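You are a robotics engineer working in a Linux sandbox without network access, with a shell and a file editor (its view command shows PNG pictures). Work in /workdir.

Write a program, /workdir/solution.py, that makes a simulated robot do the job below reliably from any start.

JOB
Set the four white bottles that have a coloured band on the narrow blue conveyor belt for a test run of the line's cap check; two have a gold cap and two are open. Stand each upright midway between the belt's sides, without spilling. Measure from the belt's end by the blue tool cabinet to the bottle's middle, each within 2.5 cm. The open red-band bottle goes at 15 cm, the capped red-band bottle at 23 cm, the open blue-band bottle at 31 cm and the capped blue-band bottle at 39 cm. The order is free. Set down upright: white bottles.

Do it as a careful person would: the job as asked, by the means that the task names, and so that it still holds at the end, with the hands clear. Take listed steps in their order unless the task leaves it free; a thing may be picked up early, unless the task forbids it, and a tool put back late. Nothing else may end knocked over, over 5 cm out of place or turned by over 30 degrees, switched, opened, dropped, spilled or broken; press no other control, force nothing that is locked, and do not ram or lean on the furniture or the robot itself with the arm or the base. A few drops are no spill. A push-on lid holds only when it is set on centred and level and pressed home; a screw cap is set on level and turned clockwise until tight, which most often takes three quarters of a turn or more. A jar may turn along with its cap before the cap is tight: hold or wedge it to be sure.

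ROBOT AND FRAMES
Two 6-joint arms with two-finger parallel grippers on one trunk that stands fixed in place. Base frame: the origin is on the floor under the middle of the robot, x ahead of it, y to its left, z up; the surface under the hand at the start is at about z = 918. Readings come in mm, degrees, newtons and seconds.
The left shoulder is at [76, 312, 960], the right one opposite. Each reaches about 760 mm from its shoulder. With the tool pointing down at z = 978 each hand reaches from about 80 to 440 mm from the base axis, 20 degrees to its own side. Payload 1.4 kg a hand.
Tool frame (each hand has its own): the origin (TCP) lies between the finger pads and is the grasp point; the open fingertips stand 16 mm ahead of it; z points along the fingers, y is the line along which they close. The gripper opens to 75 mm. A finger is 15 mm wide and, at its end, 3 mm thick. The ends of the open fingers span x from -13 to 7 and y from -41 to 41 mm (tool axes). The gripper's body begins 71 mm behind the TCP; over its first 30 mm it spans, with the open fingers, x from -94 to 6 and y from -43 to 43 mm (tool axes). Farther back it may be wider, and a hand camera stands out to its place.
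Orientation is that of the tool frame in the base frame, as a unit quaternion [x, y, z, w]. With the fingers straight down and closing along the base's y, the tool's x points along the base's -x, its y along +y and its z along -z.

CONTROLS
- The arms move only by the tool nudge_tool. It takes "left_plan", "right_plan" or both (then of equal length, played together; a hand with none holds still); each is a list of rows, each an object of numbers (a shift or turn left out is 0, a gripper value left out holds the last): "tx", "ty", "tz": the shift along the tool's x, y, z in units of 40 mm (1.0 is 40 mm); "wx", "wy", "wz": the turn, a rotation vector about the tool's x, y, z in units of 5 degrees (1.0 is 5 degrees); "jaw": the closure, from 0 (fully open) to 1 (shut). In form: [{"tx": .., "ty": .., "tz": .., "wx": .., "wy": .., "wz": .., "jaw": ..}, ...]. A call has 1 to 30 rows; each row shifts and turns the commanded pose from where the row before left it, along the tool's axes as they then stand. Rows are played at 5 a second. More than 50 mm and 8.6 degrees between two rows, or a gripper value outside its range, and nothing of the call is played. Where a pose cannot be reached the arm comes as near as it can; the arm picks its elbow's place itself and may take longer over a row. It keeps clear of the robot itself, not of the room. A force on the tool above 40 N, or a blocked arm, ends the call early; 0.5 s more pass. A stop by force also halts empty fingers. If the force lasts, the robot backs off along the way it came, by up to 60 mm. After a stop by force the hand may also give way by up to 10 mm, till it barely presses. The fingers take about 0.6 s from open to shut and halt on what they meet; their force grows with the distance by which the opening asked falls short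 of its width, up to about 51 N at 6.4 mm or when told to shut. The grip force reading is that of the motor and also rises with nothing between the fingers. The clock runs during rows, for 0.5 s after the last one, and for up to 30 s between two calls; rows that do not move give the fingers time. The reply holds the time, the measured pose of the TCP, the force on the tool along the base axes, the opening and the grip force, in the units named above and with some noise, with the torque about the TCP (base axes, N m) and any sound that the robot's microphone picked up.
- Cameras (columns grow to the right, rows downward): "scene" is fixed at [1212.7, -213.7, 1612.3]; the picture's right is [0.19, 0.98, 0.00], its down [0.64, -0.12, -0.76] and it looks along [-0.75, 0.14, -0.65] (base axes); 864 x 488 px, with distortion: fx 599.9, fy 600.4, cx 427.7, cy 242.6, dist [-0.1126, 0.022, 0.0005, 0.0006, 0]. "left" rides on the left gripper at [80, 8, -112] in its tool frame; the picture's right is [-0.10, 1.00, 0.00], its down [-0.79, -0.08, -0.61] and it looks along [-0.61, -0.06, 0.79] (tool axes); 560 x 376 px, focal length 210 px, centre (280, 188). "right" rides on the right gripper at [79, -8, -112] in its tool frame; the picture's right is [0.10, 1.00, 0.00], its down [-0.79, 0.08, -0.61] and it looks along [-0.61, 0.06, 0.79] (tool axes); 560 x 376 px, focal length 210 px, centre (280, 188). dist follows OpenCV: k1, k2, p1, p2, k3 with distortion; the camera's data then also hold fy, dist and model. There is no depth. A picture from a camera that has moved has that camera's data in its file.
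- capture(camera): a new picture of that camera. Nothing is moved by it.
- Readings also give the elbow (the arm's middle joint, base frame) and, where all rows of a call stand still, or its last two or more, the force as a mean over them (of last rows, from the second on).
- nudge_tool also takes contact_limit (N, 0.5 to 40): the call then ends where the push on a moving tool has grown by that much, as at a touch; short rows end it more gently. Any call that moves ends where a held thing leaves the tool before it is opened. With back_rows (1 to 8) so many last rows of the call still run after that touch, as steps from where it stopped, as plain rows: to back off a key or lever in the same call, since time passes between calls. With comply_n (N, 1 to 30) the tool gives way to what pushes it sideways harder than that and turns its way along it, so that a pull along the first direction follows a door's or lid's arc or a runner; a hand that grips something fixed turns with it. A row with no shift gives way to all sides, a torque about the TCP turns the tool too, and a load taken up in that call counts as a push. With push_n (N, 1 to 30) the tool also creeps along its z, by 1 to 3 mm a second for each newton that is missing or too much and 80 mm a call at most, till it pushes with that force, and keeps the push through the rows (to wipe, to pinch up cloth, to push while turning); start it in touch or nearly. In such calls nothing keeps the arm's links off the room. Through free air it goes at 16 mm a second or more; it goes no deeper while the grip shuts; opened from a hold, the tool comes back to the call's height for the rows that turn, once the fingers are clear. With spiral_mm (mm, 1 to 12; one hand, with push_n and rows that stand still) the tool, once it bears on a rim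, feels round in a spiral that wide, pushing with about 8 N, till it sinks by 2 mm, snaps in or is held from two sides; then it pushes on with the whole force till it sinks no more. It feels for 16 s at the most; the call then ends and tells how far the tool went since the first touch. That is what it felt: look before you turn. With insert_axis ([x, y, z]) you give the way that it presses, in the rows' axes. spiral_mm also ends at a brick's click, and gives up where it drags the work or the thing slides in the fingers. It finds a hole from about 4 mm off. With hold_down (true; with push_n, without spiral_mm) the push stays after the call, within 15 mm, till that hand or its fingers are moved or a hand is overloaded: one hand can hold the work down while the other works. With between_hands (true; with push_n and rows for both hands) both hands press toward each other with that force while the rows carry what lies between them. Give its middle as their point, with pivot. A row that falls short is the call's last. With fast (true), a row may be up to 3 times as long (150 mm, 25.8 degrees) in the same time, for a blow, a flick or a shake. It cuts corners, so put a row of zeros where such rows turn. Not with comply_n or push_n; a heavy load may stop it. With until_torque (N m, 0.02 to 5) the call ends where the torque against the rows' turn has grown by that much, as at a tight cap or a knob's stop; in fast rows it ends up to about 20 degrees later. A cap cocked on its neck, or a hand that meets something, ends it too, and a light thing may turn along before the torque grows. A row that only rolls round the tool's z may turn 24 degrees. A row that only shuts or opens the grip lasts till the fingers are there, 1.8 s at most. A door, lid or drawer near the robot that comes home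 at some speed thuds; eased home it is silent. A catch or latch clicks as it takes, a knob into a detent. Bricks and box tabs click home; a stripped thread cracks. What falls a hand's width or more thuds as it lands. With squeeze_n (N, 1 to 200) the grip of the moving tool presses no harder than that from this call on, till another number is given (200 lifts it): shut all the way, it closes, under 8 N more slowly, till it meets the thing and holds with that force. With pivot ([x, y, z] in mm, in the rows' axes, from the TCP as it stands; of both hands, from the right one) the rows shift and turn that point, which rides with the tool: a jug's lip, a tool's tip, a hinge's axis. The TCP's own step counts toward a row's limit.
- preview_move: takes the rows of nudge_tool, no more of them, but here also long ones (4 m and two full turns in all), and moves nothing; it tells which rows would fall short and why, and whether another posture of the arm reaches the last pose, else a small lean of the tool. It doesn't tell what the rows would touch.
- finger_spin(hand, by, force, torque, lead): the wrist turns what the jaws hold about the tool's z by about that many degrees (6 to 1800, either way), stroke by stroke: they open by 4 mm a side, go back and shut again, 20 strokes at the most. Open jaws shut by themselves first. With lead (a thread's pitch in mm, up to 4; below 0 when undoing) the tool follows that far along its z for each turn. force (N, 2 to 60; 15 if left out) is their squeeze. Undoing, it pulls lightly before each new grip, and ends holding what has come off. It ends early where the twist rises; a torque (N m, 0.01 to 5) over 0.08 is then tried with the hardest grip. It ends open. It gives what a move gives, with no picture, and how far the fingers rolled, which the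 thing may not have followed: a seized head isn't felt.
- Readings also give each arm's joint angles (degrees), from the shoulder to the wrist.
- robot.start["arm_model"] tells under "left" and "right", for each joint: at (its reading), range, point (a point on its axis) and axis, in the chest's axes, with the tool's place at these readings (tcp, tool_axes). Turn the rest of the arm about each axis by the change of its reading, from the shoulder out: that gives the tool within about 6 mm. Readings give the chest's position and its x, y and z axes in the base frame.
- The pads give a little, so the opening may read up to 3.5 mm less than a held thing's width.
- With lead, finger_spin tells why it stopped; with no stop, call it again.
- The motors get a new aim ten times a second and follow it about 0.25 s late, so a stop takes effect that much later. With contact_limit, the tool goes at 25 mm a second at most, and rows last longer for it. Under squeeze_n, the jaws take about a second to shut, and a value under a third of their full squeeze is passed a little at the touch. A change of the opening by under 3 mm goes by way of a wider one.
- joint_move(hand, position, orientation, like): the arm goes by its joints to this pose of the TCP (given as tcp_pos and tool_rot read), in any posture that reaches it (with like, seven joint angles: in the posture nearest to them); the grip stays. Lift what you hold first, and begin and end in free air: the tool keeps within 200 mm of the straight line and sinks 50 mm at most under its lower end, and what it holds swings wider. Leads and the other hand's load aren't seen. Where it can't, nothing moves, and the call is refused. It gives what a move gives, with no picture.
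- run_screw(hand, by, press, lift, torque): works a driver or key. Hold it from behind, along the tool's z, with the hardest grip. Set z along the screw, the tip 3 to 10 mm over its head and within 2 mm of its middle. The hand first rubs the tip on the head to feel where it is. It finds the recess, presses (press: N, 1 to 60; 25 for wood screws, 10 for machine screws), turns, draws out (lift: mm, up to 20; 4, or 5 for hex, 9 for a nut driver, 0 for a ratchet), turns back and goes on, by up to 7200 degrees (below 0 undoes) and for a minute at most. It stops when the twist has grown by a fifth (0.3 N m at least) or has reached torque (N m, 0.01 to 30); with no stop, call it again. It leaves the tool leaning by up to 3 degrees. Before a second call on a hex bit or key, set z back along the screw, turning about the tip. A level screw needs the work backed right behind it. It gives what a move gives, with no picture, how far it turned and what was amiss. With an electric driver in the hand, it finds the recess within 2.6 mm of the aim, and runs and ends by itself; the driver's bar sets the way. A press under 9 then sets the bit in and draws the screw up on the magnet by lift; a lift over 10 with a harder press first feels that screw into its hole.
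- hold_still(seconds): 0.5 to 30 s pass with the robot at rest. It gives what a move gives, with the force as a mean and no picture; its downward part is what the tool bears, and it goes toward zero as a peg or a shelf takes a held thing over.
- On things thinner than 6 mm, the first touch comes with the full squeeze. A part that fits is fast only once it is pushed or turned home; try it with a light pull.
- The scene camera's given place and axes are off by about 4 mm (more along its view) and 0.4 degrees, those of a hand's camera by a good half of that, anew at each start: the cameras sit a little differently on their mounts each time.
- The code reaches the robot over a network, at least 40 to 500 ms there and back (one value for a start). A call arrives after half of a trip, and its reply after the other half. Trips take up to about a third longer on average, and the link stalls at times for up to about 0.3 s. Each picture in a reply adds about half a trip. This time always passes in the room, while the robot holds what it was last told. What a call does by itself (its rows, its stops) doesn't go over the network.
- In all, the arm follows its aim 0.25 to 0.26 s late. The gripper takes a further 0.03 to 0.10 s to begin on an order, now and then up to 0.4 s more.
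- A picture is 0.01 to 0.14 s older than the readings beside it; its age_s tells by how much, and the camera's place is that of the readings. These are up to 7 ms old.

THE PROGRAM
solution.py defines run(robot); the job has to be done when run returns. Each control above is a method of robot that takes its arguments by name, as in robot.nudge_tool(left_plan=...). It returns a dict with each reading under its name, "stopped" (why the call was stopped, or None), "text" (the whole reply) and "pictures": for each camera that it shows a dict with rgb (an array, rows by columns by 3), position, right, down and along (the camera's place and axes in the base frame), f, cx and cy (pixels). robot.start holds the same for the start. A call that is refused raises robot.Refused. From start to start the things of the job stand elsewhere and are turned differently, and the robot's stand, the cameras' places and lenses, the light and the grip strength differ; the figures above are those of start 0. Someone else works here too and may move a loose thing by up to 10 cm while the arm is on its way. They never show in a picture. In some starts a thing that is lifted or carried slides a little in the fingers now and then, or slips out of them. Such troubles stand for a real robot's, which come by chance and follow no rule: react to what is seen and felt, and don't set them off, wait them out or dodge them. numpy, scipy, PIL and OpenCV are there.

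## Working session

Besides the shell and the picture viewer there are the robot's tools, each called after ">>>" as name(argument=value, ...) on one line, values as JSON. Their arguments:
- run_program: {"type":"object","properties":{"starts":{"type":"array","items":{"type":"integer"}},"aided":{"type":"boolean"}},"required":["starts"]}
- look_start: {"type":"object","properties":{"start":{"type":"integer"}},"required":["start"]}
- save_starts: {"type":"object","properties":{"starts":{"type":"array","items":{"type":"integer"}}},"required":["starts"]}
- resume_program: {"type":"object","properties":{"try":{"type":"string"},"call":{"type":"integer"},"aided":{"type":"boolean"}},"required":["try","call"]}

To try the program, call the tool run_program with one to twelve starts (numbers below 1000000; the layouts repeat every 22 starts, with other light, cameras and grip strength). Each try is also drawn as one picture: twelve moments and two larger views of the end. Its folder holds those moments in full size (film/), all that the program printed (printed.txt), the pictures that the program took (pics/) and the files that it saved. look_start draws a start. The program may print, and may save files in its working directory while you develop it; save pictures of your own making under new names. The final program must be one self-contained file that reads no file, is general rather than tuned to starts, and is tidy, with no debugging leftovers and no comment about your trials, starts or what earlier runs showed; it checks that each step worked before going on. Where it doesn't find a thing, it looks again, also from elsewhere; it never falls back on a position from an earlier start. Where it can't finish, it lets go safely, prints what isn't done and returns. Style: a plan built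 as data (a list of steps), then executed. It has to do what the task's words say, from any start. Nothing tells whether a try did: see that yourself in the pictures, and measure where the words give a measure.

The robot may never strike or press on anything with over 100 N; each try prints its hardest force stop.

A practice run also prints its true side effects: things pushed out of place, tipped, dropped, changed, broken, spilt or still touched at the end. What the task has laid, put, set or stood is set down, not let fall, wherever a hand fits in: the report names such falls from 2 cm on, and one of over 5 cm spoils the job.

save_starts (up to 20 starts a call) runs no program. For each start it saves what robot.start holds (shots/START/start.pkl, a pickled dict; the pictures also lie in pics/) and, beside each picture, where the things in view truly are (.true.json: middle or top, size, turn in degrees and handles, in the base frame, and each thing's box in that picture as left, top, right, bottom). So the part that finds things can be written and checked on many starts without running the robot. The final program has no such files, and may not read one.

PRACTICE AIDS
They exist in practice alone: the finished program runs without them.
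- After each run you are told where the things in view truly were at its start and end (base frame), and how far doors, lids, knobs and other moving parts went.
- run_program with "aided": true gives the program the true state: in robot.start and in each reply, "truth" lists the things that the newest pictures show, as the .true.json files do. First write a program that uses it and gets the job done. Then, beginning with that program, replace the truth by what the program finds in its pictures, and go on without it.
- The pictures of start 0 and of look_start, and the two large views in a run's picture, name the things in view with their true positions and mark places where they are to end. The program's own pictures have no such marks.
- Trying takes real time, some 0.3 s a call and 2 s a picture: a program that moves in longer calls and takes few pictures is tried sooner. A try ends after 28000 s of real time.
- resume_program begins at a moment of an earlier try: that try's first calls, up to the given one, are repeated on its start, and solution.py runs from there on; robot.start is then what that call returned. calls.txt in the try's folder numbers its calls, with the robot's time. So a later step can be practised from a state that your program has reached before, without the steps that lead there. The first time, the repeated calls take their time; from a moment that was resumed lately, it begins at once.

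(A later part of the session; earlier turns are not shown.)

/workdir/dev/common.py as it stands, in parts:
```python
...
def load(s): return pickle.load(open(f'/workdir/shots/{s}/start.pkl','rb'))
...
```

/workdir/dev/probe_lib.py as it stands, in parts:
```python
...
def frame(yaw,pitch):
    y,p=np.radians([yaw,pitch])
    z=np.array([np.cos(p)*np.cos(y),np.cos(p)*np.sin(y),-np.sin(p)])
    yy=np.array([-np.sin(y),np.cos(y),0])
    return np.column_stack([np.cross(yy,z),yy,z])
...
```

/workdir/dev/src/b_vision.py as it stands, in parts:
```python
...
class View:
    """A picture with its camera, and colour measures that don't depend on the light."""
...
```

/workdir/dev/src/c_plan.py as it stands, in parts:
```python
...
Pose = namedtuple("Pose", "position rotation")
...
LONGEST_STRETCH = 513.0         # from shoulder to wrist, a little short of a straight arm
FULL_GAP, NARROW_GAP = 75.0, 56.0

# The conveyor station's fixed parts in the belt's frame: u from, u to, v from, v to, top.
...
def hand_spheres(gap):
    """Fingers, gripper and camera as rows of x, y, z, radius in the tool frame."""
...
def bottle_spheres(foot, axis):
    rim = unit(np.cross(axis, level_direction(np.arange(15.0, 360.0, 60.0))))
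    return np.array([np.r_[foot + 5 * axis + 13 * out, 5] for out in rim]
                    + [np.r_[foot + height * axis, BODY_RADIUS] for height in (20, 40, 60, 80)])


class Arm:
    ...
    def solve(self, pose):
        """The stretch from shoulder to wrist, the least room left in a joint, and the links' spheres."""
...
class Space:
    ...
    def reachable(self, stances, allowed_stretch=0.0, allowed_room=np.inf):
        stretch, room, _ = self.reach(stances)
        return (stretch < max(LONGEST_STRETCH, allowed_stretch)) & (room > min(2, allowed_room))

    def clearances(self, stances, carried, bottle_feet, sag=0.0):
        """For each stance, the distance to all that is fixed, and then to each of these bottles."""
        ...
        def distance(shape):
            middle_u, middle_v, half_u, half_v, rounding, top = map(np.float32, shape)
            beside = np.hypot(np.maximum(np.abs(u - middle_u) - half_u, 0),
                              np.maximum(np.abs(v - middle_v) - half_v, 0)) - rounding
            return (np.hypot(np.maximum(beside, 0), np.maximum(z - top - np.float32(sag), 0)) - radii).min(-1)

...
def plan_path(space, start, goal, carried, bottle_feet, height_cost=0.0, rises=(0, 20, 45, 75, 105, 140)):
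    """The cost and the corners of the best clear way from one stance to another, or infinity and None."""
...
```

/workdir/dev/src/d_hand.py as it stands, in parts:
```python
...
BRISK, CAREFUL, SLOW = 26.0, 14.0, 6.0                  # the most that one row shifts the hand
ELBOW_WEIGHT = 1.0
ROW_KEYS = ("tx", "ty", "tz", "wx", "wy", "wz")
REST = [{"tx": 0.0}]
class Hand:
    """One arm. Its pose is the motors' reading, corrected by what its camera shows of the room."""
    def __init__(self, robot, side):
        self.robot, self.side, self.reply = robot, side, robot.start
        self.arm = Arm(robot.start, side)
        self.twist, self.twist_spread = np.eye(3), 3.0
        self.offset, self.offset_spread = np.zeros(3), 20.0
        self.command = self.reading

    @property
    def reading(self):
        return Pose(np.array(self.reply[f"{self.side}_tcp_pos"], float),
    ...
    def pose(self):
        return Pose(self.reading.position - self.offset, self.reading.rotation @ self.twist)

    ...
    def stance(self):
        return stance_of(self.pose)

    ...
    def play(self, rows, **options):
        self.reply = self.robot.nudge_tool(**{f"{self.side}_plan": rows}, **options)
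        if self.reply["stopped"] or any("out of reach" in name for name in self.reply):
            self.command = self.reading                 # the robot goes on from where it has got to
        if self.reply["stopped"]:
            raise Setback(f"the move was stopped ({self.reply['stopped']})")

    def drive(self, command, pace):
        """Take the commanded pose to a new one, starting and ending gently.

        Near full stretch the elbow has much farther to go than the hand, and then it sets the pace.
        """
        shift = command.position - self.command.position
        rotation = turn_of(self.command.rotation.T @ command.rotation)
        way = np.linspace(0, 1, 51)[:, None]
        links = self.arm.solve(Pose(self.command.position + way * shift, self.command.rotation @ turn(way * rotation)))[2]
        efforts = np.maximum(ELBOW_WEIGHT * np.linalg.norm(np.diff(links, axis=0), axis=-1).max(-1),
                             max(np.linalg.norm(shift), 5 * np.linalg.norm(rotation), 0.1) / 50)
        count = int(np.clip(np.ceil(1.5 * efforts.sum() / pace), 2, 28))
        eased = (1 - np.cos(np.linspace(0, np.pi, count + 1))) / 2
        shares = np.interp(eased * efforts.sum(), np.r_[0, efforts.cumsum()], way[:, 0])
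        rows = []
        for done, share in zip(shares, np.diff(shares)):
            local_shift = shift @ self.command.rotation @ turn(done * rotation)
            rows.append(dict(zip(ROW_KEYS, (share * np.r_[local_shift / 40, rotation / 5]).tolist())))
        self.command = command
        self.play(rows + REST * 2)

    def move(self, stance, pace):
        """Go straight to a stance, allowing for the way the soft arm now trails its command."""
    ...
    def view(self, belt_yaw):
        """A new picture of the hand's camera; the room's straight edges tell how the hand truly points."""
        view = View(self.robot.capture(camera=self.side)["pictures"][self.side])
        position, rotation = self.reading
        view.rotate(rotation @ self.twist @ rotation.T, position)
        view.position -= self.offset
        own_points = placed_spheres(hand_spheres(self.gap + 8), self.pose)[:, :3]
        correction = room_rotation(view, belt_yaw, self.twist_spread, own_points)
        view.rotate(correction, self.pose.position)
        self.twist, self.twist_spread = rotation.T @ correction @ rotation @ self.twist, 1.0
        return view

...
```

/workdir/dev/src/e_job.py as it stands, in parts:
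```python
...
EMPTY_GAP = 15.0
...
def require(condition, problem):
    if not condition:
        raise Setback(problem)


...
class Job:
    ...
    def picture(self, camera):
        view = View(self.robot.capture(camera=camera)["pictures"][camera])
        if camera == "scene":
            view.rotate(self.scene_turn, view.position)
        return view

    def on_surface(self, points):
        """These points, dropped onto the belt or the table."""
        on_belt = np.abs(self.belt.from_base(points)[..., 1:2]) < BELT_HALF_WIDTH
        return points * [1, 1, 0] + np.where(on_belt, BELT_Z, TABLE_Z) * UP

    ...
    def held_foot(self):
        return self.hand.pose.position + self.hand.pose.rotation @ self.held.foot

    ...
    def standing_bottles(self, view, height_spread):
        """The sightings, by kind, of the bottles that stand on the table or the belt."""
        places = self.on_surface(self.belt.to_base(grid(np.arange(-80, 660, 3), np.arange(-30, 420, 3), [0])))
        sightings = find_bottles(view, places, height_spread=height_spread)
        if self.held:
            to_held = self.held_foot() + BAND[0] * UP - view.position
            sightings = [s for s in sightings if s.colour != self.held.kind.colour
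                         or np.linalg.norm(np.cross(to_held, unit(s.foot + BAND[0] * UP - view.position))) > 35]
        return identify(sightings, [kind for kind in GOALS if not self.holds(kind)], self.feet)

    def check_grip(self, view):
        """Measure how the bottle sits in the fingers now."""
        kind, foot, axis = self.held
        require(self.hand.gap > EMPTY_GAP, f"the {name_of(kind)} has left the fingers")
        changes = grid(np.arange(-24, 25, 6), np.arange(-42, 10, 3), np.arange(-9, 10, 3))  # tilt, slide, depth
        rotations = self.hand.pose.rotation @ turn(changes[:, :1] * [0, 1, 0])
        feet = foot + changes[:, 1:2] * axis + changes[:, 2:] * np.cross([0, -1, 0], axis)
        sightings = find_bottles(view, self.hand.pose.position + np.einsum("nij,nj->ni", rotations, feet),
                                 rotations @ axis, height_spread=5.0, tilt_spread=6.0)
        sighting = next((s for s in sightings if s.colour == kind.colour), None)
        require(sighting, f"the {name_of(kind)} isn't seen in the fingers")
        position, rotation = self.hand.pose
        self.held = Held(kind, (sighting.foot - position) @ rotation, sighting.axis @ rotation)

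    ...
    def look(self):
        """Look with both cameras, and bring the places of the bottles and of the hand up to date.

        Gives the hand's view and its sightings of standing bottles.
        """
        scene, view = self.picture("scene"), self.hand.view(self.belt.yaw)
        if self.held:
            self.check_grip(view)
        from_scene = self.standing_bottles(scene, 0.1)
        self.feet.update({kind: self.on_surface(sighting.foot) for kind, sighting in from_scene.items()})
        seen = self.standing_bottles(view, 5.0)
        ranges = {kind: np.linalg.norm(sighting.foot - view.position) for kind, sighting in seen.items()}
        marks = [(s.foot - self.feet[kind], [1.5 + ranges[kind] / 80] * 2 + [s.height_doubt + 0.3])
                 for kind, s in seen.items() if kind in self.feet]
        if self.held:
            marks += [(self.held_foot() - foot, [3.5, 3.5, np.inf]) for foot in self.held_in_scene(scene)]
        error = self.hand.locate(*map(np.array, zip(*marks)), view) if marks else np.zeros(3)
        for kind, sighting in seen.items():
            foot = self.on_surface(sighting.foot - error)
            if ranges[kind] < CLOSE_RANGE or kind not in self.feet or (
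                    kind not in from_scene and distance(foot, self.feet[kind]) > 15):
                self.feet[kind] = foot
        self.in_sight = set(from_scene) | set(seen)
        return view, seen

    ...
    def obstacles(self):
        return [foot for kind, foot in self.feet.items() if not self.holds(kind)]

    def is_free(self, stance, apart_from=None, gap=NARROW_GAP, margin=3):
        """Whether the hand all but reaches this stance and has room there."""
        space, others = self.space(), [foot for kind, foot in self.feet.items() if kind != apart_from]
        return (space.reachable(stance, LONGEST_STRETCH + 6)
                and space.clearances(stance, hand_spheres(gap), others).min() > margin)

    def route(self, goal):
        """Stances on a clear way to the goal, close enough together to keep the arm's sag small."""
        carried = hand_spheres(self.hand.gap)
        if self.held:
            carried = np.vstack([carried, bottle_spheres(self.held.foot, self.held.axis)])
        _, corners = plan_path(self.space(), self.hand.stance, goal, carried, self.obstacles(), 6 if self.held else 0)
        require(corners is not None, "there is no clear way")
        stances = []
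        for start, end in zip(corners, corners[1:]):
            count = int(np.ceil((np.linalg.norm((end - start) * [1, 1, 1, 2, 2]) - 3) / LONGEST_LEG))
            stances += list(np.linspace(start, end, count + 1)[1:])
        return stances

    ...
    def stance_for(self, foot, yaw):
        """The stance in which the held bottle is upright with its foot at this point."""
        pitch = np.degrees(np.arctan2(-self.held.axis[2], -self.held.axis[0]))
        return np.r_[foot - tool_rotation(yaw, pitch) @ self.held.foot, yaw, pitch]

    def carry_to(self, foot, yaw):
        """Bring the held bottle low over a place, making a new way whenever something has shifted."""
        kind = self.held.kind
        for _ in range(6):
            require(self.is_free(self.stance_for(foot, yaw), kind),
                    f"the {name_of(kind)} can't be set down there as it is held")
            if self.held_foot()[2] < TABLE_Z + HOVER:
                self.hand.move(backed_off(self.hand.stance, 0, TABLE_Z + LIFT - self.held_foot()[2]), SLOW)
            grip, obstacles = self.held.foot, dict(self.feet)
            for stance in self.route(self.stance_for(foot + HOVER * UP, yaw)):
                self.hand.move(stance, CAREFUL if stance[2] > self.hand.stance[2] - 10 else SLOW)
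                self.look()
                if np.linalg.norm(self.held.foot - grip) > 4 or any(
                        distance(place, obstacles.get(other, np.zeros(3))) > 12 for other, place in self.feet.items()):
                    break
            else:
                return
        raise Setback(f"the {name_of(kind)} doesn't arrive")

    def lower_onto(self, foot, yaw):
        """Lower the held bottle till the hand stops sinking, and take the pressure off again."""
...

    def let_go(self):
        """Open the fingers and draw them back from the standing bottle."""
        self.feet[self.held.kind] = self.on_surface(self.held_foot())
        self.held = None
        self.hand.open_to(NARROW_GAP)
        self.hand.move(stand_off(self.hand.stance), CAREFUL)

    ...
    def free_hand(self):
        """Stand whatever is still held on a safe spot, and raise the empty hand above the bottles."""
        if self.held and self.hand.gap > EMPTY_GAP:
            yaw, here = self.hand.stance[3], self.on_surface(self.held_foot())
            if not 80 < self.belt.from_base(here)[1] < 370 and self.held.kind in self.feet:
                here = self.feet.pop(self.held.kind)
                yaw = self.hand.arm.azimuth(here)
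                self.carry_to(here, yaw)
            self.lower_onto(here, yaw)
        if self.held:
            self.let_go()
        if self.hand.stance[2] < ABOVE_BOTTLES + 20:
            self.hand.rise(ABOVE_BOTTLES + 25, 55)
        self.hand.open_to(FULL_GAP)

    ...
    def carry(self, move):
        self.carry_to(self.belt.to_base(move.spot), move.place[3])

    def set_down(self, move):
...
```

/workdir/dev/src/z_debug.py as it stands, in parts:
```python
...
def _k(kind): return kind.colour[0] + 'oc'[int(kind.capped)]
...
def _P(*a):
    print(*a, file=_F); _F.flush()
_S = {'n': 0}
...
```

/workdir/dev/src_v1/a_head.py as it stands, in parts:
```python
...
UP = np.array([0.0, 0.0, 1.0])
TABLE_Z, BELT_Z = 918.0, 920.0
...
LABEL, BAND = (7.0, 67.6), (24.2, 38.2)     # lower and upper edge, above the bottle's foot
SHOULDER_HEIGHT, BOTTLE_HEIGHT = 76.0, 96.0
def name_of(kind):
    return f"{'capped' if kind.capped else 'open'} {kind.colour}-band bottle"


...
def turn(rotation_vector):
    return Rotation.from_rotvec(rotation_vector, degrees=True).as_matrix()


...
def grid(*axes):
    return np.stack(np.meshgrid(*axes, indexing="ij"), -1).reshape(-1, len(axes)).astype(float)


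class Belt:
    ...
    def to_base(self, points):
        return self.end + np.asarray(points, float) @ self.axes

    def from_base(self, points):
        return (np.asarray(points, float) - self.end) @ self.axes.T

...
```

```bash
cd /workdir; cp -r dev/src dev/src_v2; python - <<'E'
p='dev/src/d_hand.py';s=open(p).read()
s=s.replace('ELBOW_WEIGHT = 1.0\n','')
old=s[s.index('        way = np.linspace(0, 1, 51)'):s.index('        count = int(np.clip')]
s=s.replace(old,'''        way = np.linspace(0, 1, 51)[:, None]
        poses = Pose(self.command.position + way * shift, self.command.rotation @ turn(way * rotation))
        link_steps = np.linalg.norm(np.diff(self.arm.solve(poses)[2][:, ELBOW], axis=0), axis=-1)
        efforts = np.maximum(1.5 * link_steps, max(np.linalg.norm(shift), 5 * np.linalg.norm(rotation), 0.1) / 50)
''').replace('link_steps','elbow_steps')
s=s.replace('''        self.command = self.reading

    @property
    def reading''','''        self.command = position, rotation = self.reading
        self.camera_mount = (robot.start["pictures"][side]["position"] - position) @ rotation

    @property
    def reading''')
s=s.replace('''        view = View(self.robot.capture(camera=self.side)["pictures"][self.side])
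        position, rotation = self.reading
''','''        for _ in range(4):
            view = View(self.robot.capture(camera=self.side)["pictures"][self.side])
            position, rotation = self.reading
            if np.linalg.norm(view.position - position - rotation @ self.camera_mount) < 3:
                break
            self.play(REST * 4)                         # the arm was still swinging
''')
open(p,'w').write(s)

p='dev/src/c_plan.py';s=open(p).read()
s=s.replace('FULL_GAP, NARROW_GAP = 75.0, 56.0\n',"ELBOW = 4                       # the elbow's place among the links' spheres\nFULL_GAP, NARROW_GAP = 75.0, 56.0\n")
open(p,'w').write(s)

p='dev/src/e_job.py';s=open(p).read()
s=s.replace('np.arange(-42, 10, 3)','np.arange(-51, 10, 3)')
s=s.replace('''        scene, view = self.picture("scene"), self.hand.view(self.belt.yaw)
''','''        view, scene = self.hand.view(self.belt.yaw), self.picture("scene")
''')
s=s.replace('''    def route(self, goal):
        """Stances on a clear way to the goal, close enough together to keep the arm's sag small."""
        carried = hand_spheres(self.hand.gap)
        if self.held:
            carried = np.vstack([carried, bottle_spheres(self.held.foot, self.held.axis)])
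        _, corners = plan_path(self.space(), self.hand.stance, goal, carried, self.obstacles(), 6 if self.held else 0)
''','''    def carried(self, gap):
        """The hand and what it holds, as spheres in the tool frame."""
        return np.vstack([hand_spheres(gap)] + ([bottle_spheres(self.held.foot, self.held.axis)] if self.held else []))

    def route(self, goal):
        """Stances on a clear way to the goal, close enough together to keep the arm's sag small."""
        _, corners = plan_path(self.space(), self.hand.stance, goal, self.carried(self.hand.gap), self.obstacles(),
                               height_cost=6 if self.held else 0)
''')
s=s.replace('''    def carry_to(self, foot, yaw):''','''    def carry_to(self, foot, yaw, highest_hold=np.inf):''')
s=s.replace('''        for _ in range(6):
            require(self.is_free(''','''        for _ in range(6):
            require(-self.held.foot @ self.held.axis < highest_hold, f"the {name_of(kind)} has slid in the fingers")
            require(self.is_free(''')
s=s.replace('''    def let_go(self):''','''    def resting_place(self, yaw):
        """The nearest spot on the table or the belt's middle that has room for the held bottle and the hand."""
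        here, space = self.held_foot(), self.space()
        spots = self.on_surface(self.belt.to_base(grid(np.arange(0, 520, 8), [0, *range(90, 370, 8)], [0])))
        stances = self.stance_for(here + 12 * UP, yaw) + np.pad(spots - here, ((0, 0), (0, 2)))
        roomy = space.clearances(stances, self.carried(NARROW_GAP), self.obstacles()).min(-1) > 14
        return min(spots[roomy & space.reachable(stances)], key=lambda spot: distance(spot, here),
                   default=self.on_surface(here))

    def put_down(self):
        """Stand the held bottle on the nearest free spot or, if it can't be brought there, where it hangs."""
        for may_carry in (True, True, False, False):
            upright = (self.hand.pose.rotation @ self.held.axis) @ UP > np.cos(np.radians(8))
            if self.hand.gap < EMPTY_GAP or (upright and self.held_foot()[2] < BELT_Z + 3):
                return
            try:
                yaw = self.hand.stance[3]
                spot = self.resting_place(yaw) if may_carry else self.on_surface(self.held_foot())
                if distance(spot, self.held_foot()) > 10:
                    self.carry_to(spot, yaw)
                self.lower_onto(spot, yaw)
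                return
            except Setback as problem:
                print(f"The bottle isn't put down yet, as {problem}.")

    def let_go(self):''')
old=s[s.index('        if self.held and self.hand.gap > EMPTY_GAP:\n'):s.index('            self.let_go()\n        if self.hand.stance[2]')]
s=s.replace(old,'''        if self.held:
            self.put_down()
''')
s=s.replace('''        self.carry_to(self.belt.to_base(move.spot), move.place[3])
''','''        highest_hold = LABEL[1] + 3 if move.grip.height < SHOULDER_HEIGHT else BOTTLE_HEIGHT - 3
        self.carry_to(self.belt.to_base(move.spot), move.place[3], highest_hold)
''')
open(p,'w').write(s)
E
grep -n "def free_hand" -A9 dev/src/e_job.py; python - <<'E'
import pickle
st=pickle.load(open('/workdir/shots/14/start.pkl','rb'));print(type(st['pictures']['left']['position']),st['pictures'].keys())
E
cat dev/test_plan.py
```

```text
288:    def free_hand(self):
289-        """Stand whatever is still held on a safe spot, and raise the empty hand above the bottles."""
290-        if self.held:
291-            self.put_down()
292-            self.let_go()
293-        if self.hand.stance[2] < ABOVE_BOTTLES + 20:
294-            self.hand.rise(ABOVE_BOTTLES + 25, 55)
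295-        self.hand.open_to(FULL_GAP)
296-
297-    def find_bottles(self):
<class 'numpy.ndarray'> dict_keys(['scene', 'right', 'left'])
import sys,time;sys.path.insert(0,'/workdir/dev')
from common import *
exec(''.join(open(f'/workdir/dev/src/{n}.py').read() for n in('a_head','b_vision','c_plan')))
np.set_printoptions(precision=0)
def setup(s,twist=np.eye(3),offset=np.zeros(3)):
    d=load(s);T=truth(s);o,u,v=line(T);tb=tbottles(T);belt=Belt(o,bearing(u))
    arms={h:Arm(d,h) for h in('left','right')}
    side=min(arms,key=lambda h:np.linalg.norm(arms[h].base-belt.to_base([270,0,920])))
    other='left' if side=='right' else 'right'
    P=lambda h:Pose(np.array(d[h+'_tcp_pos']),Rotation.from_quat(d[h+'_tool_rot']).as_matrix())
    osph=np.vstack([placed_spheres(hand_spheres(75),P(other)),arms[other].solve(P(other))[2]])
    feet={Kind(*k):np.array([c[0],c[1],918.]) for k,c in tb.items()}
    return d,belt,side,Space(belt,arms[side],offset,twist,osph),feet,stance_of(P(side))
if __name__=='__main__':
  for s in [int(a) for a in sys.argv[1:]] or range(22):
    d,belt,side,sp,feet,st=setup(s);t0=time.time()
    moves=plan_moves(sp,feet,list(feet));t1=time.time()-t0
    print(s,side,'start',st,'base',belt.from_base(sp.arm.base)[:2],len(feet),len(moves),'%.1fs'%t1)
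    for m in moves:
        others=[f for k,f in feet.items() if k!=m.kind]
        a=backed_off(m.pick,0,LIFT);b=backed_off(m.place,0,HOVER)
        pos,R=pose_of(m.pick);car=np.vstack([hand_spheres(35),bottle_spheres(R.T@(feet[m.kind]-pos),R.T@UP)])
        t0=time.time();w=plan_path(sp,a,b,car,others,6)[1];t1=time.time()-t0
        print('   ',m.kind.colour[0]+'oc'[m.kind.capped],belt.from_base(feet[m.kind])[:2],'grip',m.grip[:2],'pitch',m.pick[4],'yaw',round(m.pick[3]-sp.arm.azimuth(m.pick)),round(m.place[3]-sp.arm.azimuth(m.place)),'aim',round(m.spot[0]-GOALS[m.kind]),'stretch',round(float(sp.reach(m.place)[0])),'clr',sp.clearances(m.pick,hand_spheres(56),others).min().round(),sp.clearances(m.place,hand_spheres(56),others).min().round(),'carry',None if w is None else round(w[:,2].max()-m.pick[2]),'%.1fs'%t1)
        feet[m.kind]=belt.to_base(m.spot)
```

```bash
cd /workdir; cat > dev/src/z_fault.py <<'E'

# ======== development only: made-up troubles
_FA = {'lifts': 0, 'leg': 0, 'done': set(), 'plans': 0}
_mv = Hand.move
def _move(h, stance, pace):
    j = _S['job']
    _mv(h, stance, pace)
    if _S['step'] == 'lift': _FA['leg'] = 0
    if j.held and _S['step'] in ('carry', 'set_down') and j.held.kind not in _FA['done']:
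        _FA['leg'] += 1; n = len(_FA['done']); v = j.belt.from_base(j.held_foot())[1]
        if (n == 0 and _FA['leg'] == 2) or (n == 1 and v < 20 and j.held_foot()[2] < 945) or (n == 2 and v < 110) or (n == 3 and _S['step'] == 'set_down'):
            _FA['done'].add(j.held.kind); _P('** FAULT slip', j.belt.from_base(j.held_foot()))
            h.reply = h.robot.nudge_tool(**{h.side + '_plan': [{'jaw': 1 - (h.gap + 5) / 75}] * 2 + [{'jaw': 1.0}] * 5})
Hand.move = _move
_pm = plan_moves
def plan_moves(space, feet, waiting):
    _FA['plans'] += 1
    moves = _pm(space, feet, waiting)
    if _FA['plans'] == 1:
        k = moves[0].kind
        for d in ([60, -50, 0], [-60, -50, 0], [60, 50, 0], [-60, 50, 0]):
            f = feet[k] + np.array(d) @ space.belt.axes
            if all(distance(f, o) > 70 for o in feet.values()) and 100 < space.belt.from_base(f)[1] < 360:
                _P('** FAULT stale', _k(k), d); feet[k] = f; return _pm(space, feet, waiting)
    return moves
E
cat > dev/build.sh <<'E'
#!/bin/bash
cd /workdir/dev/src
cat a_head.py b_vision.py c_plan.py d_hand.py e_job.py > /workdir/solution.py
[ -n "$1" ] && cat z_debug.py >> /workdir/solution.py
[ -n "$2" ] && cat $2 >> /workdir/solution.py
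python -c "import ast;ast.parse(open('/workdir/solution.py').read())" && wc -l /workdir/solution.py
E
dev/build.sh dbg z_fault.py
```

```text
1375 /workdir/solution.py
```

>>> run_program(starts=[14,8,5], aided=true)

```text
start 14: the program ran to its end; ended at 489 s after 323 calls; force stops 0; side effects: reject bottle tipped; sample bottle tipped; sample bottle was dropped, not set down; picture: runs/015_start14/film.png
truly, at the start (base frame, mm): sample bottle middle [410.0, -369.0, 964.0], turned -140.0 degrees; belt's tail end top [680.0, -190.0, 920.0], turned -180.0 degrees; sample bottle middle [385.0, -267.0, 964.0], turned 133.0 degrees; reject bottle middle [327.0, -172.0, 964.0], turned 57.0 degrees; reject bottle middle [454.0, -65.0, 964.0], turned -71.0 degrees; gold cap middle [385.0, -267.0, 1007.0], turned 133.0 degrees; stop gate middle [622.0, -356.0, 981.0], turned to 0.0 degrees (shut 0.0, open 90.0); inspection lamp switch middle [500.0, -462.0, 951.0], turned to 0.0 degrees (shut 0.0, open 90.0); gold cap middle [327.0, -172.0, 1007.0], turned 57.0 degrees; speed dial middle [805.0, -325.0, 986.0], turned to 45.0 degrees (shut 0.0, open 90.0); direction switch middle [805.0, -235.0, 986.0], turned to 0.0 degrees (shut 0.0, open 90.0); microfibre cloth middle [549.0, 599.0, 893.0]; white carton middle [790.0, -530.0, 938.0], turned 177.0 degrees; start button middle [893.0, -335.0, 982.0], slid to -0.0 (shut 0.0, open 4.0); stop button middle [893.0, -270.0, 982.0], slid to -0.0 (shut 0.0, open 4.0); jog button middle [893.0, -205.0, 982.0], slid to -0.0 (shut 0.0, open 4.0)
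truly, at the end (base frame, mm): sample bottle middle [678.0, -206.0, 966.0], turned -77.0 degrees; belt's tail end top [680.0, -190.0, 920.0], turned -180.0 degrees; sample bottle middle [403.0, -245.0, 935.0], turned 75.0 degrees; reject bottle middle [643.0, -143.0, 936.0], turned 96.0 degrees; reject bottle middle [680.0, -51.0, 966.0], turned -65.0 degrees; gold cap middle [362.0, -234.0, 934.0], turned 75.0 degrees; microfibre cloth middle [549.0, 599.0, 893.0]; inspection lamp switch middle [500.0, -462.0, 951.0], turned to 0.0 degrees (shut 0.0, open 90.0)
truly, parts that move: stop gate turns from 0 (shut) to 90 (open) degrees: 0 at the start, 0 to 0 on the way, 0 at the end; inspection lamp switch turns from 0 (shut) to 90 (open) degrees: 0 at the start, 0 to 0 on the way, 0 at the end; speed dial turns from 0 (shut) to 90 (open) degrees: 45 at the start, 45 to 45 on the way, 45 at the end; direction switch turns from 0 (shut) to 90 (open) degrees: 0 at the start, 0 to 0 on the way, 0 at the end; start button slides from 0 (shut) to 4 (open) mm: -0 at the start, -0 to -0 on the way, -0 at the end; stop button slides from 0 (shut) to 4 (open) mm: -0 at the start, -0 to -0 on the way, -0 at the end; jog button slides from 0 (shut) to 4 (open) mm: -0 at the start, -0 to -0 on the way, -0 at the end; main switch turns from 0 (shut) to 90 (open) degrees: 90 at the start, 90 to 90 on the way, 90 at the end
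Looking again, as the capped blue-band bottle has left the fingers.
Looking again, as the open red-band bottle has slid in the fingers.
Looking again, as the capped red-band bottle has left the fingers.
Looking again, as no bottle that is left can be taken.
Looking again, as there is no clear way.
Looking again, as there is no clear way.
Looking again, as there is no clear way.
Looking again, as there is no clear way.
Looking again, as there is no clear way.
Looking again, as there is no clear way.
Done: the open red-band bottle at 15 cm.
NOT DONE: the capped red-band bottle at 23 cm.
Done: the open blue-band bottle at 31 cm.
NOT DONE: the capped blue-band bottle at 39 cm.
calls 323 cpu 87

start 8: the program ran to its end; ended at 596 s after 335 calls; force stops 0; side effects: none; picture: runs/015_start8/film.png
truly, at the start (base frame, mm): sample bottle middle [517.0, 228.0, 964.0], turned 62.0 degrees; belt's tail end top [680.0, 410.0, 920.0], turned -180.0 degrees; sample bottle middle [417.0, 398.0, 964.0], turned 39.0 degrees; reject bottle middle [389.0, 466.0, 964.0], turned -126.0 degrees; reject bottle middle [465.0, 578.0, 964.0], turned 9.0 degrees; gold cap middle [417.0, 398.0, 1007.0], turned 39.0 degrees; sample rack middle [370.0, -425.0, 933.0], turned -180.0 degrees; gold cap middle [389.0, 466.0, 1007.0], turned -126.0 degrees; inspection lamp switch middle [500.0, 138.0, 951.0], turned to 0.0 degrees (shut 0.0, open 90.0); check scale middle [480.0, -620.0, 927.0], turned 90.0 degrees; lab beaker middle [550.0, -415.0, 965.0], turned -180.0 degrees; stop gate middle [622.0, 244.0, 981.0], turned to 0.0 degrees (shut 0.0, open 90.0); tester hood middle [463.0, -220.0, 1046.0], turned to -0.0 degrees (shut 0.0, open 95.0); red reject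 tray middle [440.0, -830.0, 935.0], turned 180.0 degrees; gold cap middle [678.0, -477.0, 1009.0], turned 93.0 degrees; gold cap middle [678.0, -432.0, 1009.0], turned 34.0 degrees
truly, at the end (base frame, mm): sample bottle middle [677.0, 395.0, 966.0], turned 67.0 degrees; belt's tail end top [680.0, 410.0, 920.0], turned -180.0 degrees; sample bottle middle [680.0, 312.0, 966.0], turned -26.0 degrees; reject bottle middle [676.0, 475.0, 966.0], turned -59.0 degrees; reject bottle middle [678.0, 555.0, 966.0], turned 42.0 degrees; sample rack middle [370.0, -425.0, 933.0], turned -180.0 degrees; check scale middle [480.0, -620.0, 927.0], turned 90.0 degrees; lab beaker middle [550.0, -415.0, 965.0], turned -180.0 degrees; tester hood middle [463.0, -220.0, 1046.0], turned to -0.0 degrees (shut 0.0, open 95.0); inspection lamp switch middle [500.0, 138.0, 951.0], turned to 0.0 degrees (shut 0.0, open 90.0); stop gate middle [622.0, 244.0, 981.0], turned to 0.0 degrees (shut 0.0, open 90.0); red reject tray middle [440.0, -830.0, 935.0], turned 180.0 degrees; gold cap middle [678.0, -477.0, 1009.0], turned 93.0 degrees; gold cap middle [678.0, -432.0, 1009.0], turned 34.0 degrees; gold cap middle [678.0, -522.0, 1009.0], turned 117.0 degrees; white bottle middle [678.0, -477.0, 966.0], turned 93.0 degrees
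truly, parts that move: inspection lamp switch turns from 0 (shut) to 90 (open) degrees: 0 at the start, 0 to 0 on the way, 0 at the end; stop gate turns from 0 (shut) to 90 (open) degrees: 0 at the start, 0 to 0 on the way, 0 at the end; tester hood turns from 0 (shut) to 95 (open) degrees: -0 at the start, -0 to -0 on the way, -0 at the end; main switch turns from 0 (shut) to 90 (open) degrees: 90 at the start, 90 to 90 on the way, 90 at the end; direction switch turns from 0 (shut) to 90 (open) degrees: 0 at the start, 0 to 0 on the way, 0 at the end; emergency stop slides from 0 (shut) to 8 (open) mm: 0 at the start, 0 to 0 on the way, 0 at the end; carton belt switch turns from 0 (shut) to 90 (open) degrees: 0 at the start, 0 to 0 on the way, 0 at the end; counter reset button slides from 0 (shut) to 4 (open) mm: -0 at the start, -0 to -0 on the way, -0 at the end
Looking again, as the open red-band bottle isn't where it was.
Looking again, as the open red-band bottle has left the fingers.
Looking again, as the capped blue-band bottle has slid in the fingers.
Done: the open red-band bottle at 15 cm.
Done: the capped red-band bottle at 23 cm.
Done: the open blue-band bottle at 31 cm.
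Done: the capped blue-band bottle at 39 cm.
calls 335 cpu 102

start 5: the program ran to its end; ended at 926 s after 525 calls; force stops 0; side effects: sample bottle tipped; sample bottle was dropped, not set down; picture: runs/015_start5/film.png
truly, at the start (base frame, mm): sample bottle middle [337.0, -585.0, 964.0], turned 95.0 degrees; belt's tail end top [559.0, -615.0, 920.0], turned 135.0 degrees; sample bottle middle [431.0, -407.0, 964.0], turned 89.0 degrees; reject bottle middle [396.0, -274.0, 964.0], turned -51.0 degrees; reject bottle middle [502.0, -358.0, 964.0], turned -8.0 degrees; gold cap middle [431.0, -407.0, 1007.0], turned 89.0 degrees; inspection lamp switch middle [239.0, -680.0, 951.0], turned to 0.0 degrees (shut 0.0, open 90.0); gold cap middle [396.0, -274.0, 1007.0], turned -51.0 degrees; stop gate middle [400.0, -692.0, 981.0], turned to 0.0 degrees (shut 0.0, open 90.0)
truly, at the end (base frame, mm): sample bottle middle [547.0, -622.0, 966.0], turned 119.0 degrees; belt's tail end top [559.0, -615.0, 920.0], turned 135.0 degrees; sample bottle middle [369.0, -481.0, 935.0], turned 53.0 degrees; reject bottle middle [605.0, -567.0, 966.0], turned -50.0 degrees; reject bottle middle [657.0, -511.0, 966.0], turned -17.0 degrees; gold cap middle [335.0, -456.0, 934.0], turned 53.0 degrees; stop gate middle [400.0, -692.0, 981.0], turned to 0.0 degrees (shut 0.0, open 90.0); inspection lamp switch middle [239.0, -680.0, 951.0], turned to 0.0 degrees (shut 0.0, open 90.0); gold cap middle [605.0, -567.0, 1009.0], turned -50.0 degrees; speed dial middle [552.0, -799.0, 986.0], turned to 45.0 degrees (shut 0.0, open 90.0); direction switch middle [615.0, -735.0, 986.0], turned to 0.0 degrees (shut 0.0, open 90.0); white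 carton middle [396.0, -933.0, 938.0], turned 132.0 degrees
truly, parts that move: inspection lamp switch turns from 0 (shut) to 90 (open) degrees: 0 at the start, 0 to 0 on the way, 0 at the end; stop gate turns from 0 (shut) to 90 (open) degrees: 0 at the start, 0 to 0 on the way, 0 at the end; direction switch turns from 0 (shut) to 90 (open) degrees: 0 at the start, 0 to 0 on the way, 0 at the end; speed dial turns from 0 (shut) to 90 (open) degrees: 45 at the start, 45 to 45 on the way, 45 at the end; main switch turns from 0 (shut) to 90 (open) degrees: 90 at the start, 90 to 90 on the way, 90 at the end; counter reset button slides from 0 (shut) to 4 (open) mm: -0 at the start, -0 to -0 on the way, -0 at the end; carton belt switch turns from 0 (shut) to 90 (open) degrees: 0 at the start, 0 to 0 on the way, 0 at the end; jog button slides from 0 (shut) to 4 (open) mm: -0 at the start, -0 to -0 on the way, -0 at the end
Looking again, as the capped blue-band bottle isn't where it was.
Looking again, as the capped blue-band bottle has left the fingers.
Looking again, as the capped red-band bottle has slid in the fingers.
Looking again, as the arm doesn't follow its command.
Looking again, as the arm doesn't follow its command.
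Looking again, as no bottle that is left can be taken.
Looking again, as no bottle that is left can be taken.
Looking again, as no bottle that is left can be taken.
Looking again, as no bottle that is left can be taken.
Done: the open red-band bottle at 15 cm.
Done: the capped red-band bottle at 23 cm.
Done: the open blue-band bottle at 31 cm.
NOT DONE: the capped blue-band bottle at 39 cm.
calls 525 cpu 156
```

```bash
cd /workdir; for s in 14 5 8; do echo "### $s"; grep -v "^standing\|^locate\|^view\|fit_belt\|^correct" runs/015_start$s/trace.txt | grep -B2 -A6 "FAULT slip" | cut -c1-175 | grep -v "^== find_belt\|^--"; done
```

```text
### 14
check_grip foot_t [50.6 -0.1 26.1] h 56.9 pitch 29.7 axis [2.7 0.2] at [366.8 301.8 955.1] e[-0.2  1.8  0.4] tilt2
drive #31 t63.9 at [ 356.5  210.5 1012.3] [-3.  32.3] lag [  2.2   9.6 -13.5] [-0.  3. -1.] gap 34.3 foot [357.3 215.5 955.6]
** FAULT slip [357.3 215.5 955.6]
!! SETBACK the capped blue-band bottle has left the fingers
== free_hand
drive #36 t72.5 at [ 352.4  242.  1046.5] [-3.4 29. ] lag [ 0.6 -3.8  0.7] [-0.3 -0.5 -0.1] gap 56.4
drive #37 t74.5 at [ 352.8  246.5 1079.5] [-3.4 29.8] lag [ 1.   0.7 -3.7] [-0.4  0.2  0.2] gap 56.4
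== find_bottles
check_grip foot_t [53.1 -0.1 23.8] h 58.1 pitch 26.9 axis [0.3 0.8] at [148.5   0.1 956.6] e[-2.5 -3.9  3.9]
drive #92 t152.4 at [148.2   0.2 988.1] [22.8 27.8] lag [  1.1   7.4 -11.8] [0.2 2.4 0.2] gap 34.1 foot [149.9   3.6 930. ]
** FAULT slip [149.9   3.6 930. ]
check_grip foot_t [77.3 -0.  23.6] h 80.2 pitch 23.9 axis [0.6 0.6] at [149.5   2.6 920.9] e[-1.5  2.6  0.2]
!! SETBACK the open red-band bottle has slid in the fingers
== free_hand
drive #97 t161.4 at [ 164.9   32.9 1011.7] [23.  26.2] lag [-1.   0.4 -9.8] [ 0.2  0.9 -0. ] gap 55.9
drive #98 t164.2 at [ 166.1   34.7 1095.9] [23. 25.] lag [0.2 2.2 2.1] [ 0.2 -0.3 -0.1] gap 55.9
check_grip foot_t [46.8  0.1 25.8] h 53.4 pitch 29.3 axis [1.4 0.5] at [249.1 179.2 956.6] e[-0.9 -0.8 -0.1] tilt1
drive #147 t241.9 at [ 238.1   86.  1011.7] [23.8 29. ] lag [ 0.   6.7 -7. ] [-0.2  1.5  0.1] gap 33.8 foot [238.2  86.1 958.3]
** FAULT slip [238.2  86.1 958.3]
!! SETBACK the capped red-band bottle has left the fingers
== free_hand
drive #152 t250.5 at [ 254.5  117.4 1037.5] [23.6 27.4] lag [-2.1 -2.9 -1.2] [ 0.2 -0.4 -0. ] gap 56.1
drive #153 t252.5 at [ 255.8  120.7 1077.4] [23.4 28.3] lag [-0.8  0.4 -7.8] [0.3 0.6 0.1] gap 56.1
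== find_bottles
== set_down
drive #211 t332.5 at [307.5  -3.  978.3] [ 9.2 34.6] lag [  3.5   5.5 -14.8] [ 0.6  2.5 -0.3] gap 34.2 foot [308.9   1.9 930.5]
** FAULT slip [308.9   1.9 930.5]
drive #213 t336.4 at [306.4  -5.  980.6] [ 9.1 33.8] lag [  1.    0.7 -14.7] [ 0.3  1.1 -0. ] gap 33.8 foot [307.3  -0.7 932.8]
drive #214 t337.8 at [307.2  -1.8 980.7] [ 9.  34.6] lag [  0.8   1.6 -16.7] [0.2 1.5 0.1] gap 33.8 foot [308.1   3.2 933. ]
drive #215 t339.4 at [307.3  -3.1 980.6] [ 9.1 33.8] lag [ 0.8  1.2 -7.9] [0.  1.1 0.1] gap 33.8 foot [308.1   1.3 932.8]
drive #216 t340.8 at [307.6  -3.6 980.3] [ 9.  33.2] lag [ 1.   0.3 -4.2] [0.1 0.5 0.2] gap 33.8 foot [308.3   0.3 932.4]
drive #217 t342.2 at [307.6  -3.5 980.2] [ 9.  32.7] lag [ 1.  -0.4 -0.3] [ 0.1 -0.   0.1] gap 33.8 foot [308.3  -0.1 932.3]
drive #218 t343.6 at [306.8  -4.  979.7] [ 9.  32.2] lag [ 0.2 -1.9  3.2] [ 0.1 -0.5  0.1] gap 33.8 foot [307.5  -1.  931.8]
### 5
check_grip foot_t [49.2 -0.5 26.8] h 56.0 pitch 30.1 axis [ 2.5 -0.7] at [241.2 242.8 955.1] e[5.6 1.6 0.4] tilt2
drive #40 t95.4 at [ 282.   172.2 1013.4] [-31.3  31.8] lag [  1.1   8.8 -13.3] [-0.3  2.5 -0.7] gap 32.6 foot [283.5 175.  957.5]
** FAULT slip [283.5 175.  957.5]
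!! SETBACK the capped blue-band bottle has left the fingers
== free_hand
drive #45 t104.8 at [ 291.1  203.9 1048.1] [-31.5  29.1] lag [-0.3 -3.2  1.4] [-0.2 -0.2 -0.1] gap 56.0
drive #46 t106.8 at [ 291.8  206.5 1076.3] [-31.5  30. ] lag [ 0.5 -0.6 -6.3] [-0.   0.7 -0.2] gap 56.0
== find_bottles
check_grip foot_t [43.8 -1.1 26.5] h 51.0 pitch 37.0 axis [-0.   0.3] at [145.9  -0.6 957.1] e[ 4.4 -3.4  3.4] tilt1
drive #102 t200.5 at [144.5  -4.9 975. ] [-7. 38.] lag [ -0.6   2.4 -13.8] [-0.4  2.1  0.2] gap 32.6 foot [148.8  -0.5 924.1]
** FAULT slip [148.8  -0.5 924.1]
check_grip foot_t [46.6 -1.  26.9] h 53.5 pitch 36.9 axis [0.5 0.1] at [149.6  -0.4 923.8] e[ 4.5 -2.5  3.1]
== set_down
drive #106 t206.5 at [145.1  -2.1 980.5] [-6.9 38.1] lag [  0.7   2.4 -19.5] [-0.6  2.6  0.8] gap 32.5 foot [150.1   3.7 927.2]
drive #107 t208.3 at [144.8  -1.8 985.5] [-7.3 37.2] lag [  1.4   3.3 -22.5] [-0.4  2.9  1. ] gap 32.5 foot [149.7   3.  932.1]
drive #108 t210.2 at [144.5  -3.1 980.5] [-7.1 36.6] lag [  1.8   2.9 -19.5] [-0.2  2.6  0.8] gap 32.5 foot [149.3   1.1 927. ]
drive #109 t211.8 at [144.2  -3.8 978.1] [-7.1 36.3] lag [  1.7   1.9 -17.9] [-0.2  2.3  0.7] gap 32.5 foot [148.9   0.1 924.6]
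check_grip foot_t [40.7 -1.1 27. ] h 48.8 pitch 37.1 axis [-0.4 -0.6] at [237.6 148.5 956.7] e[ 7.7 -0.7  0. ] tilt1
drive #173 t320.8 at [ 230.8   73.5 1005. ] [ 4.5 37.1] lag [ 1.5  4.9 -5. ] [-0.1  1.2  0.7] gap 33.5 foot [233.8  74.6 956.3]
** FAULT slip [233.8  74.6 956.3]
check_grip foot_t [74.4  0.4 49.2] h 89.1 pitch 36.4 axis [-0.1 -0.3] at [233.7  73.8 919.6] e[ 5.2 -0.4  0.9] tilt1
!! SETBACK the capped red-band bottle has slid in the fingers
== free_hand
drive #178 t329.9 at [ 259.8   94.5 1034.5] [ 4.5 36.3] lag [-1.3 -3.6 -4.2] [0.2 0.4 0. ] gap 55.9
drive #179 t332.3 at [ 261.5   99.6 1087.6] [ 4.4 35.8] lag [ 0.3  1.4 -0.6] [ 0.5 -0.1 -0.3] gap 55.9
== set_down
drive #376 t669.9 at [305.4  -1.4 972.2] [-20.7  35.4] lag [  2.3   2.2 -20.6] [-0.3  3.1  1.6] gap 32.4 foot [307.1   2.8 925.2]
** FAULT slip [307.1   2.8 925.2]
drive #378 t674.2 at [305.3  -2.  977.9] [-20.8  34.8] lag [  0.2   0.1 -19.5] [-0.5  2.4  0.8] gap 31.8 foot [307.3   1.5 930.8]
drive #379 t675.8 at [306.5   0.3 980.3] [-21.2  34.9] lag [ -0.    1.6 -21.3] [-0.5  2.8  1. ] gap 31.8 foot [308.3   3.9 933.2]
drive #380 t677.6 at [305.9  -0.9 977.4] [-21.1  34.4] lag [ -0.7   2.  -15. ] [-0.4  2.8  0.9] gap 31.8 foot [307.8   2.4 930.3]
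drive #381 t679.2 at [306.3  -2.8 978. ] [-21.1  33.6] lag [ -0.6   0.3 -10.4] [-0.3  1.9  0.7] gap 31.8 foot [308.1  -0.3 930.9]
drive #382 t680.8 at [306.6  -3.8 977.9] [-21.2  32.8] lag [-0.5 -1.9 -6.5] [-0.2  1.2  0.5] gap 31.8 foot [308.3  -1.9 930.7]
drive #383 t682.4 at [306.5  -3.3 978.2] [-21.2  32.1] lag [-0.7 -3.3 -2.2] [-0.1  0.4  0.3] gap 31.8 foot [308.1  -2.  931. ]
### 8
check_grip foot_t [55.8 -0.5 23.8] h 60.5 pitch 26.8 axis [2.5 1. ] at [125.9 216.8 954.6] e[ 4.9 -0.2  0.9] tilt2
drive #44 t101.2 at [ 129.9  159.7 1024.1] [11.8 28.3] lag [ 0.3  6.1 -8.4] [ 0.3  1.7 -0.5] gap 33.1 foot [130.  165.3 963.7]
** FAULT slip [130.  165.3 963.7]
!! SETBACK the open red-band bottle has left the fingers
== free_hand
drive #49 t110.2 at [ 138.1  195.4 1047.3] [11.9 27.3] lag [-0.5 -2.3 -5.2] [-0.3  0.5  0.2] gap 56.4
drive #50 t112.2 at [ 138.8  196.4 1079.2] [11.9 27.4] lag [  0.2  -1.3 -10. ] [-0.3  0.7  0.1] gap 56.4
== find_bottles
check_grip foot_t [42.7 -0.2 24. ] h 48.9 pitch 31.7 axis [ 0.5 -1.3] at [224.6  -3.3 956.1] e[3.6 0.7 1.4] tilt2
drive #133 t264.9 at [226.6  -4.4 970.7] [22.1 33.2] lag [ -2.7   4.  -19.8] [-0.4  2.9  1. ] gap 34.0 foot [227.4  -1.2 921.8]
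** FAULT slip [227.4  -1.2 921.8]
check_grip foot_t [53.1 -0.3 25.6] h 58.7 pitch 31.2 axis [0.2 0.3] at [229.   -1.4 920.7] e[ 4.  -0.4  0. ]
drive #137 t271.9 at [ 227.3   -4.5 1016.4] [22.3 31.6] lag [-2.   4.5 -6.4] [-0.4  1.3  0.5] gap 33.6 foot [229.7   1.1 957.8]
drive #138 t273.9 at [ 226.6   -5.2 1000.1] [22.3 32.2] lag [-1.7  4.2 -9.1] [-0.5  2.1  0.4] gap 33.6 foot [229.4   0.9 941.5]
check_grip foot_t [53.1 -0.4 25. ] h 58.4 pitch 31.0 axis [0.8 0.8] at [229.6   1.2 941.9] e[2.6 0.2 0.2] tilt1
drive #141 t277.0 at [227.9  -5.5 983.3] [21.7 32. ] lag [  0.5   3.8 -19.5] [-0.2  3.   0.3] gap 33.6 foot [231.    0.7 925. ]
check_grip foot_t [52.9 -0.2 25.1] h 58.3 pitch 31.0 axis [0.8 1.1] at [230.9   0.7 925.2] e[ 2.9 -0.3  0.5] tilt1
check_grip foot_t [47.9  0.2 27.7] h 55.3 pitch 32.5 axis [2.  0.6] at [312.3 187.1 959. ] e[ 2.3  1.1 -0.7] tilt2
drive #191 t357.5 at [ 318.6   92.9 1011.4] [-10.8  32.8] lag [-1.8  7.8 -9.2] [-0.4  1.9 -1.1] gap 34.3 foot [318.4  95.5 956.1]
** FAULT slip [318.4  95.5 956.1]
  REACH 192 ["row 1 (row 1: the arm can't take that pose from this posture; short by 0.0 mm and 3.0 degrees)"]
check_grip foot_t [73.2  0.8 51.2] h 89.3 pitch 33.9 axis [0.3 0. ] at [319.1  95.6 917.1] e[ 2.1  0.6 -0.6]
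!! SETBACK the capped blue-band bottle has slid in the fingers
== free_hand
drive #196 t365.9 at [ 313.6  123.  1047.6] [-10.3  33.9] lag [ 0.6 -5.2 -0.3] [-0.5  3.1 -1.8] gap 56.4
== set_down
drive #290 t519.9 at [307.3  -0.3 983.1] [-3.1 30.1] lag [ -3.1   6.6 -26.4] [-0.5  6.2 -1.4] gap 32.8 foot [306.7   3.8 924.5]
** FAULT slip [306.7   3.8 924.5]
drive #292 t524.0 at [308.4  -0.9 987. ] [-3.  29.8] lag [ -3.7   3.4 -29.4] [-0.7  5.7 -1.5] gap 33.0 foot [308.2   2.9 928.3]
drive #293 t525.6 at [308.8   0.2 994.2] [-2.9 29.6] lag [ -3.6   4.5 -28.9] [-0.8  6.1 -1.8] gap 33.0 foot [308.7   3.9 935.5]
drive #294 t527.4 at [308.8   0.1 987.4] [-3.  29.4] lag [ -3.5   5.6 -24.2] [-0.8  6.3 -2. ] gap 33.0 foot [308.6   3.5 928.7]
drive #295 t528.9 at [308.9  -0.9 986.7] [-3.1 28.9] lag [ -3.3   5.2 -20.9] [-0.8  5.8 -1.8] gap 33.0 foot [308.6   2.  928. ]
drive #296 t530.5 at [308.4  -2.1 986.7] [-3.  27.9] lag [ -3.6   3.8 -16.9] [-1.   4.8 -1.7] gap 33.0 foot [307.9  -0.2 927.9]
drive #297 t532.0 at [308.2  -2.3 986.8] [-3.  27.2] lag [ -4.1   2.3 -12.8] [-1.1  4.2 -1.5] gap 33.0 foot [307.5  -1.1 928. ]
```

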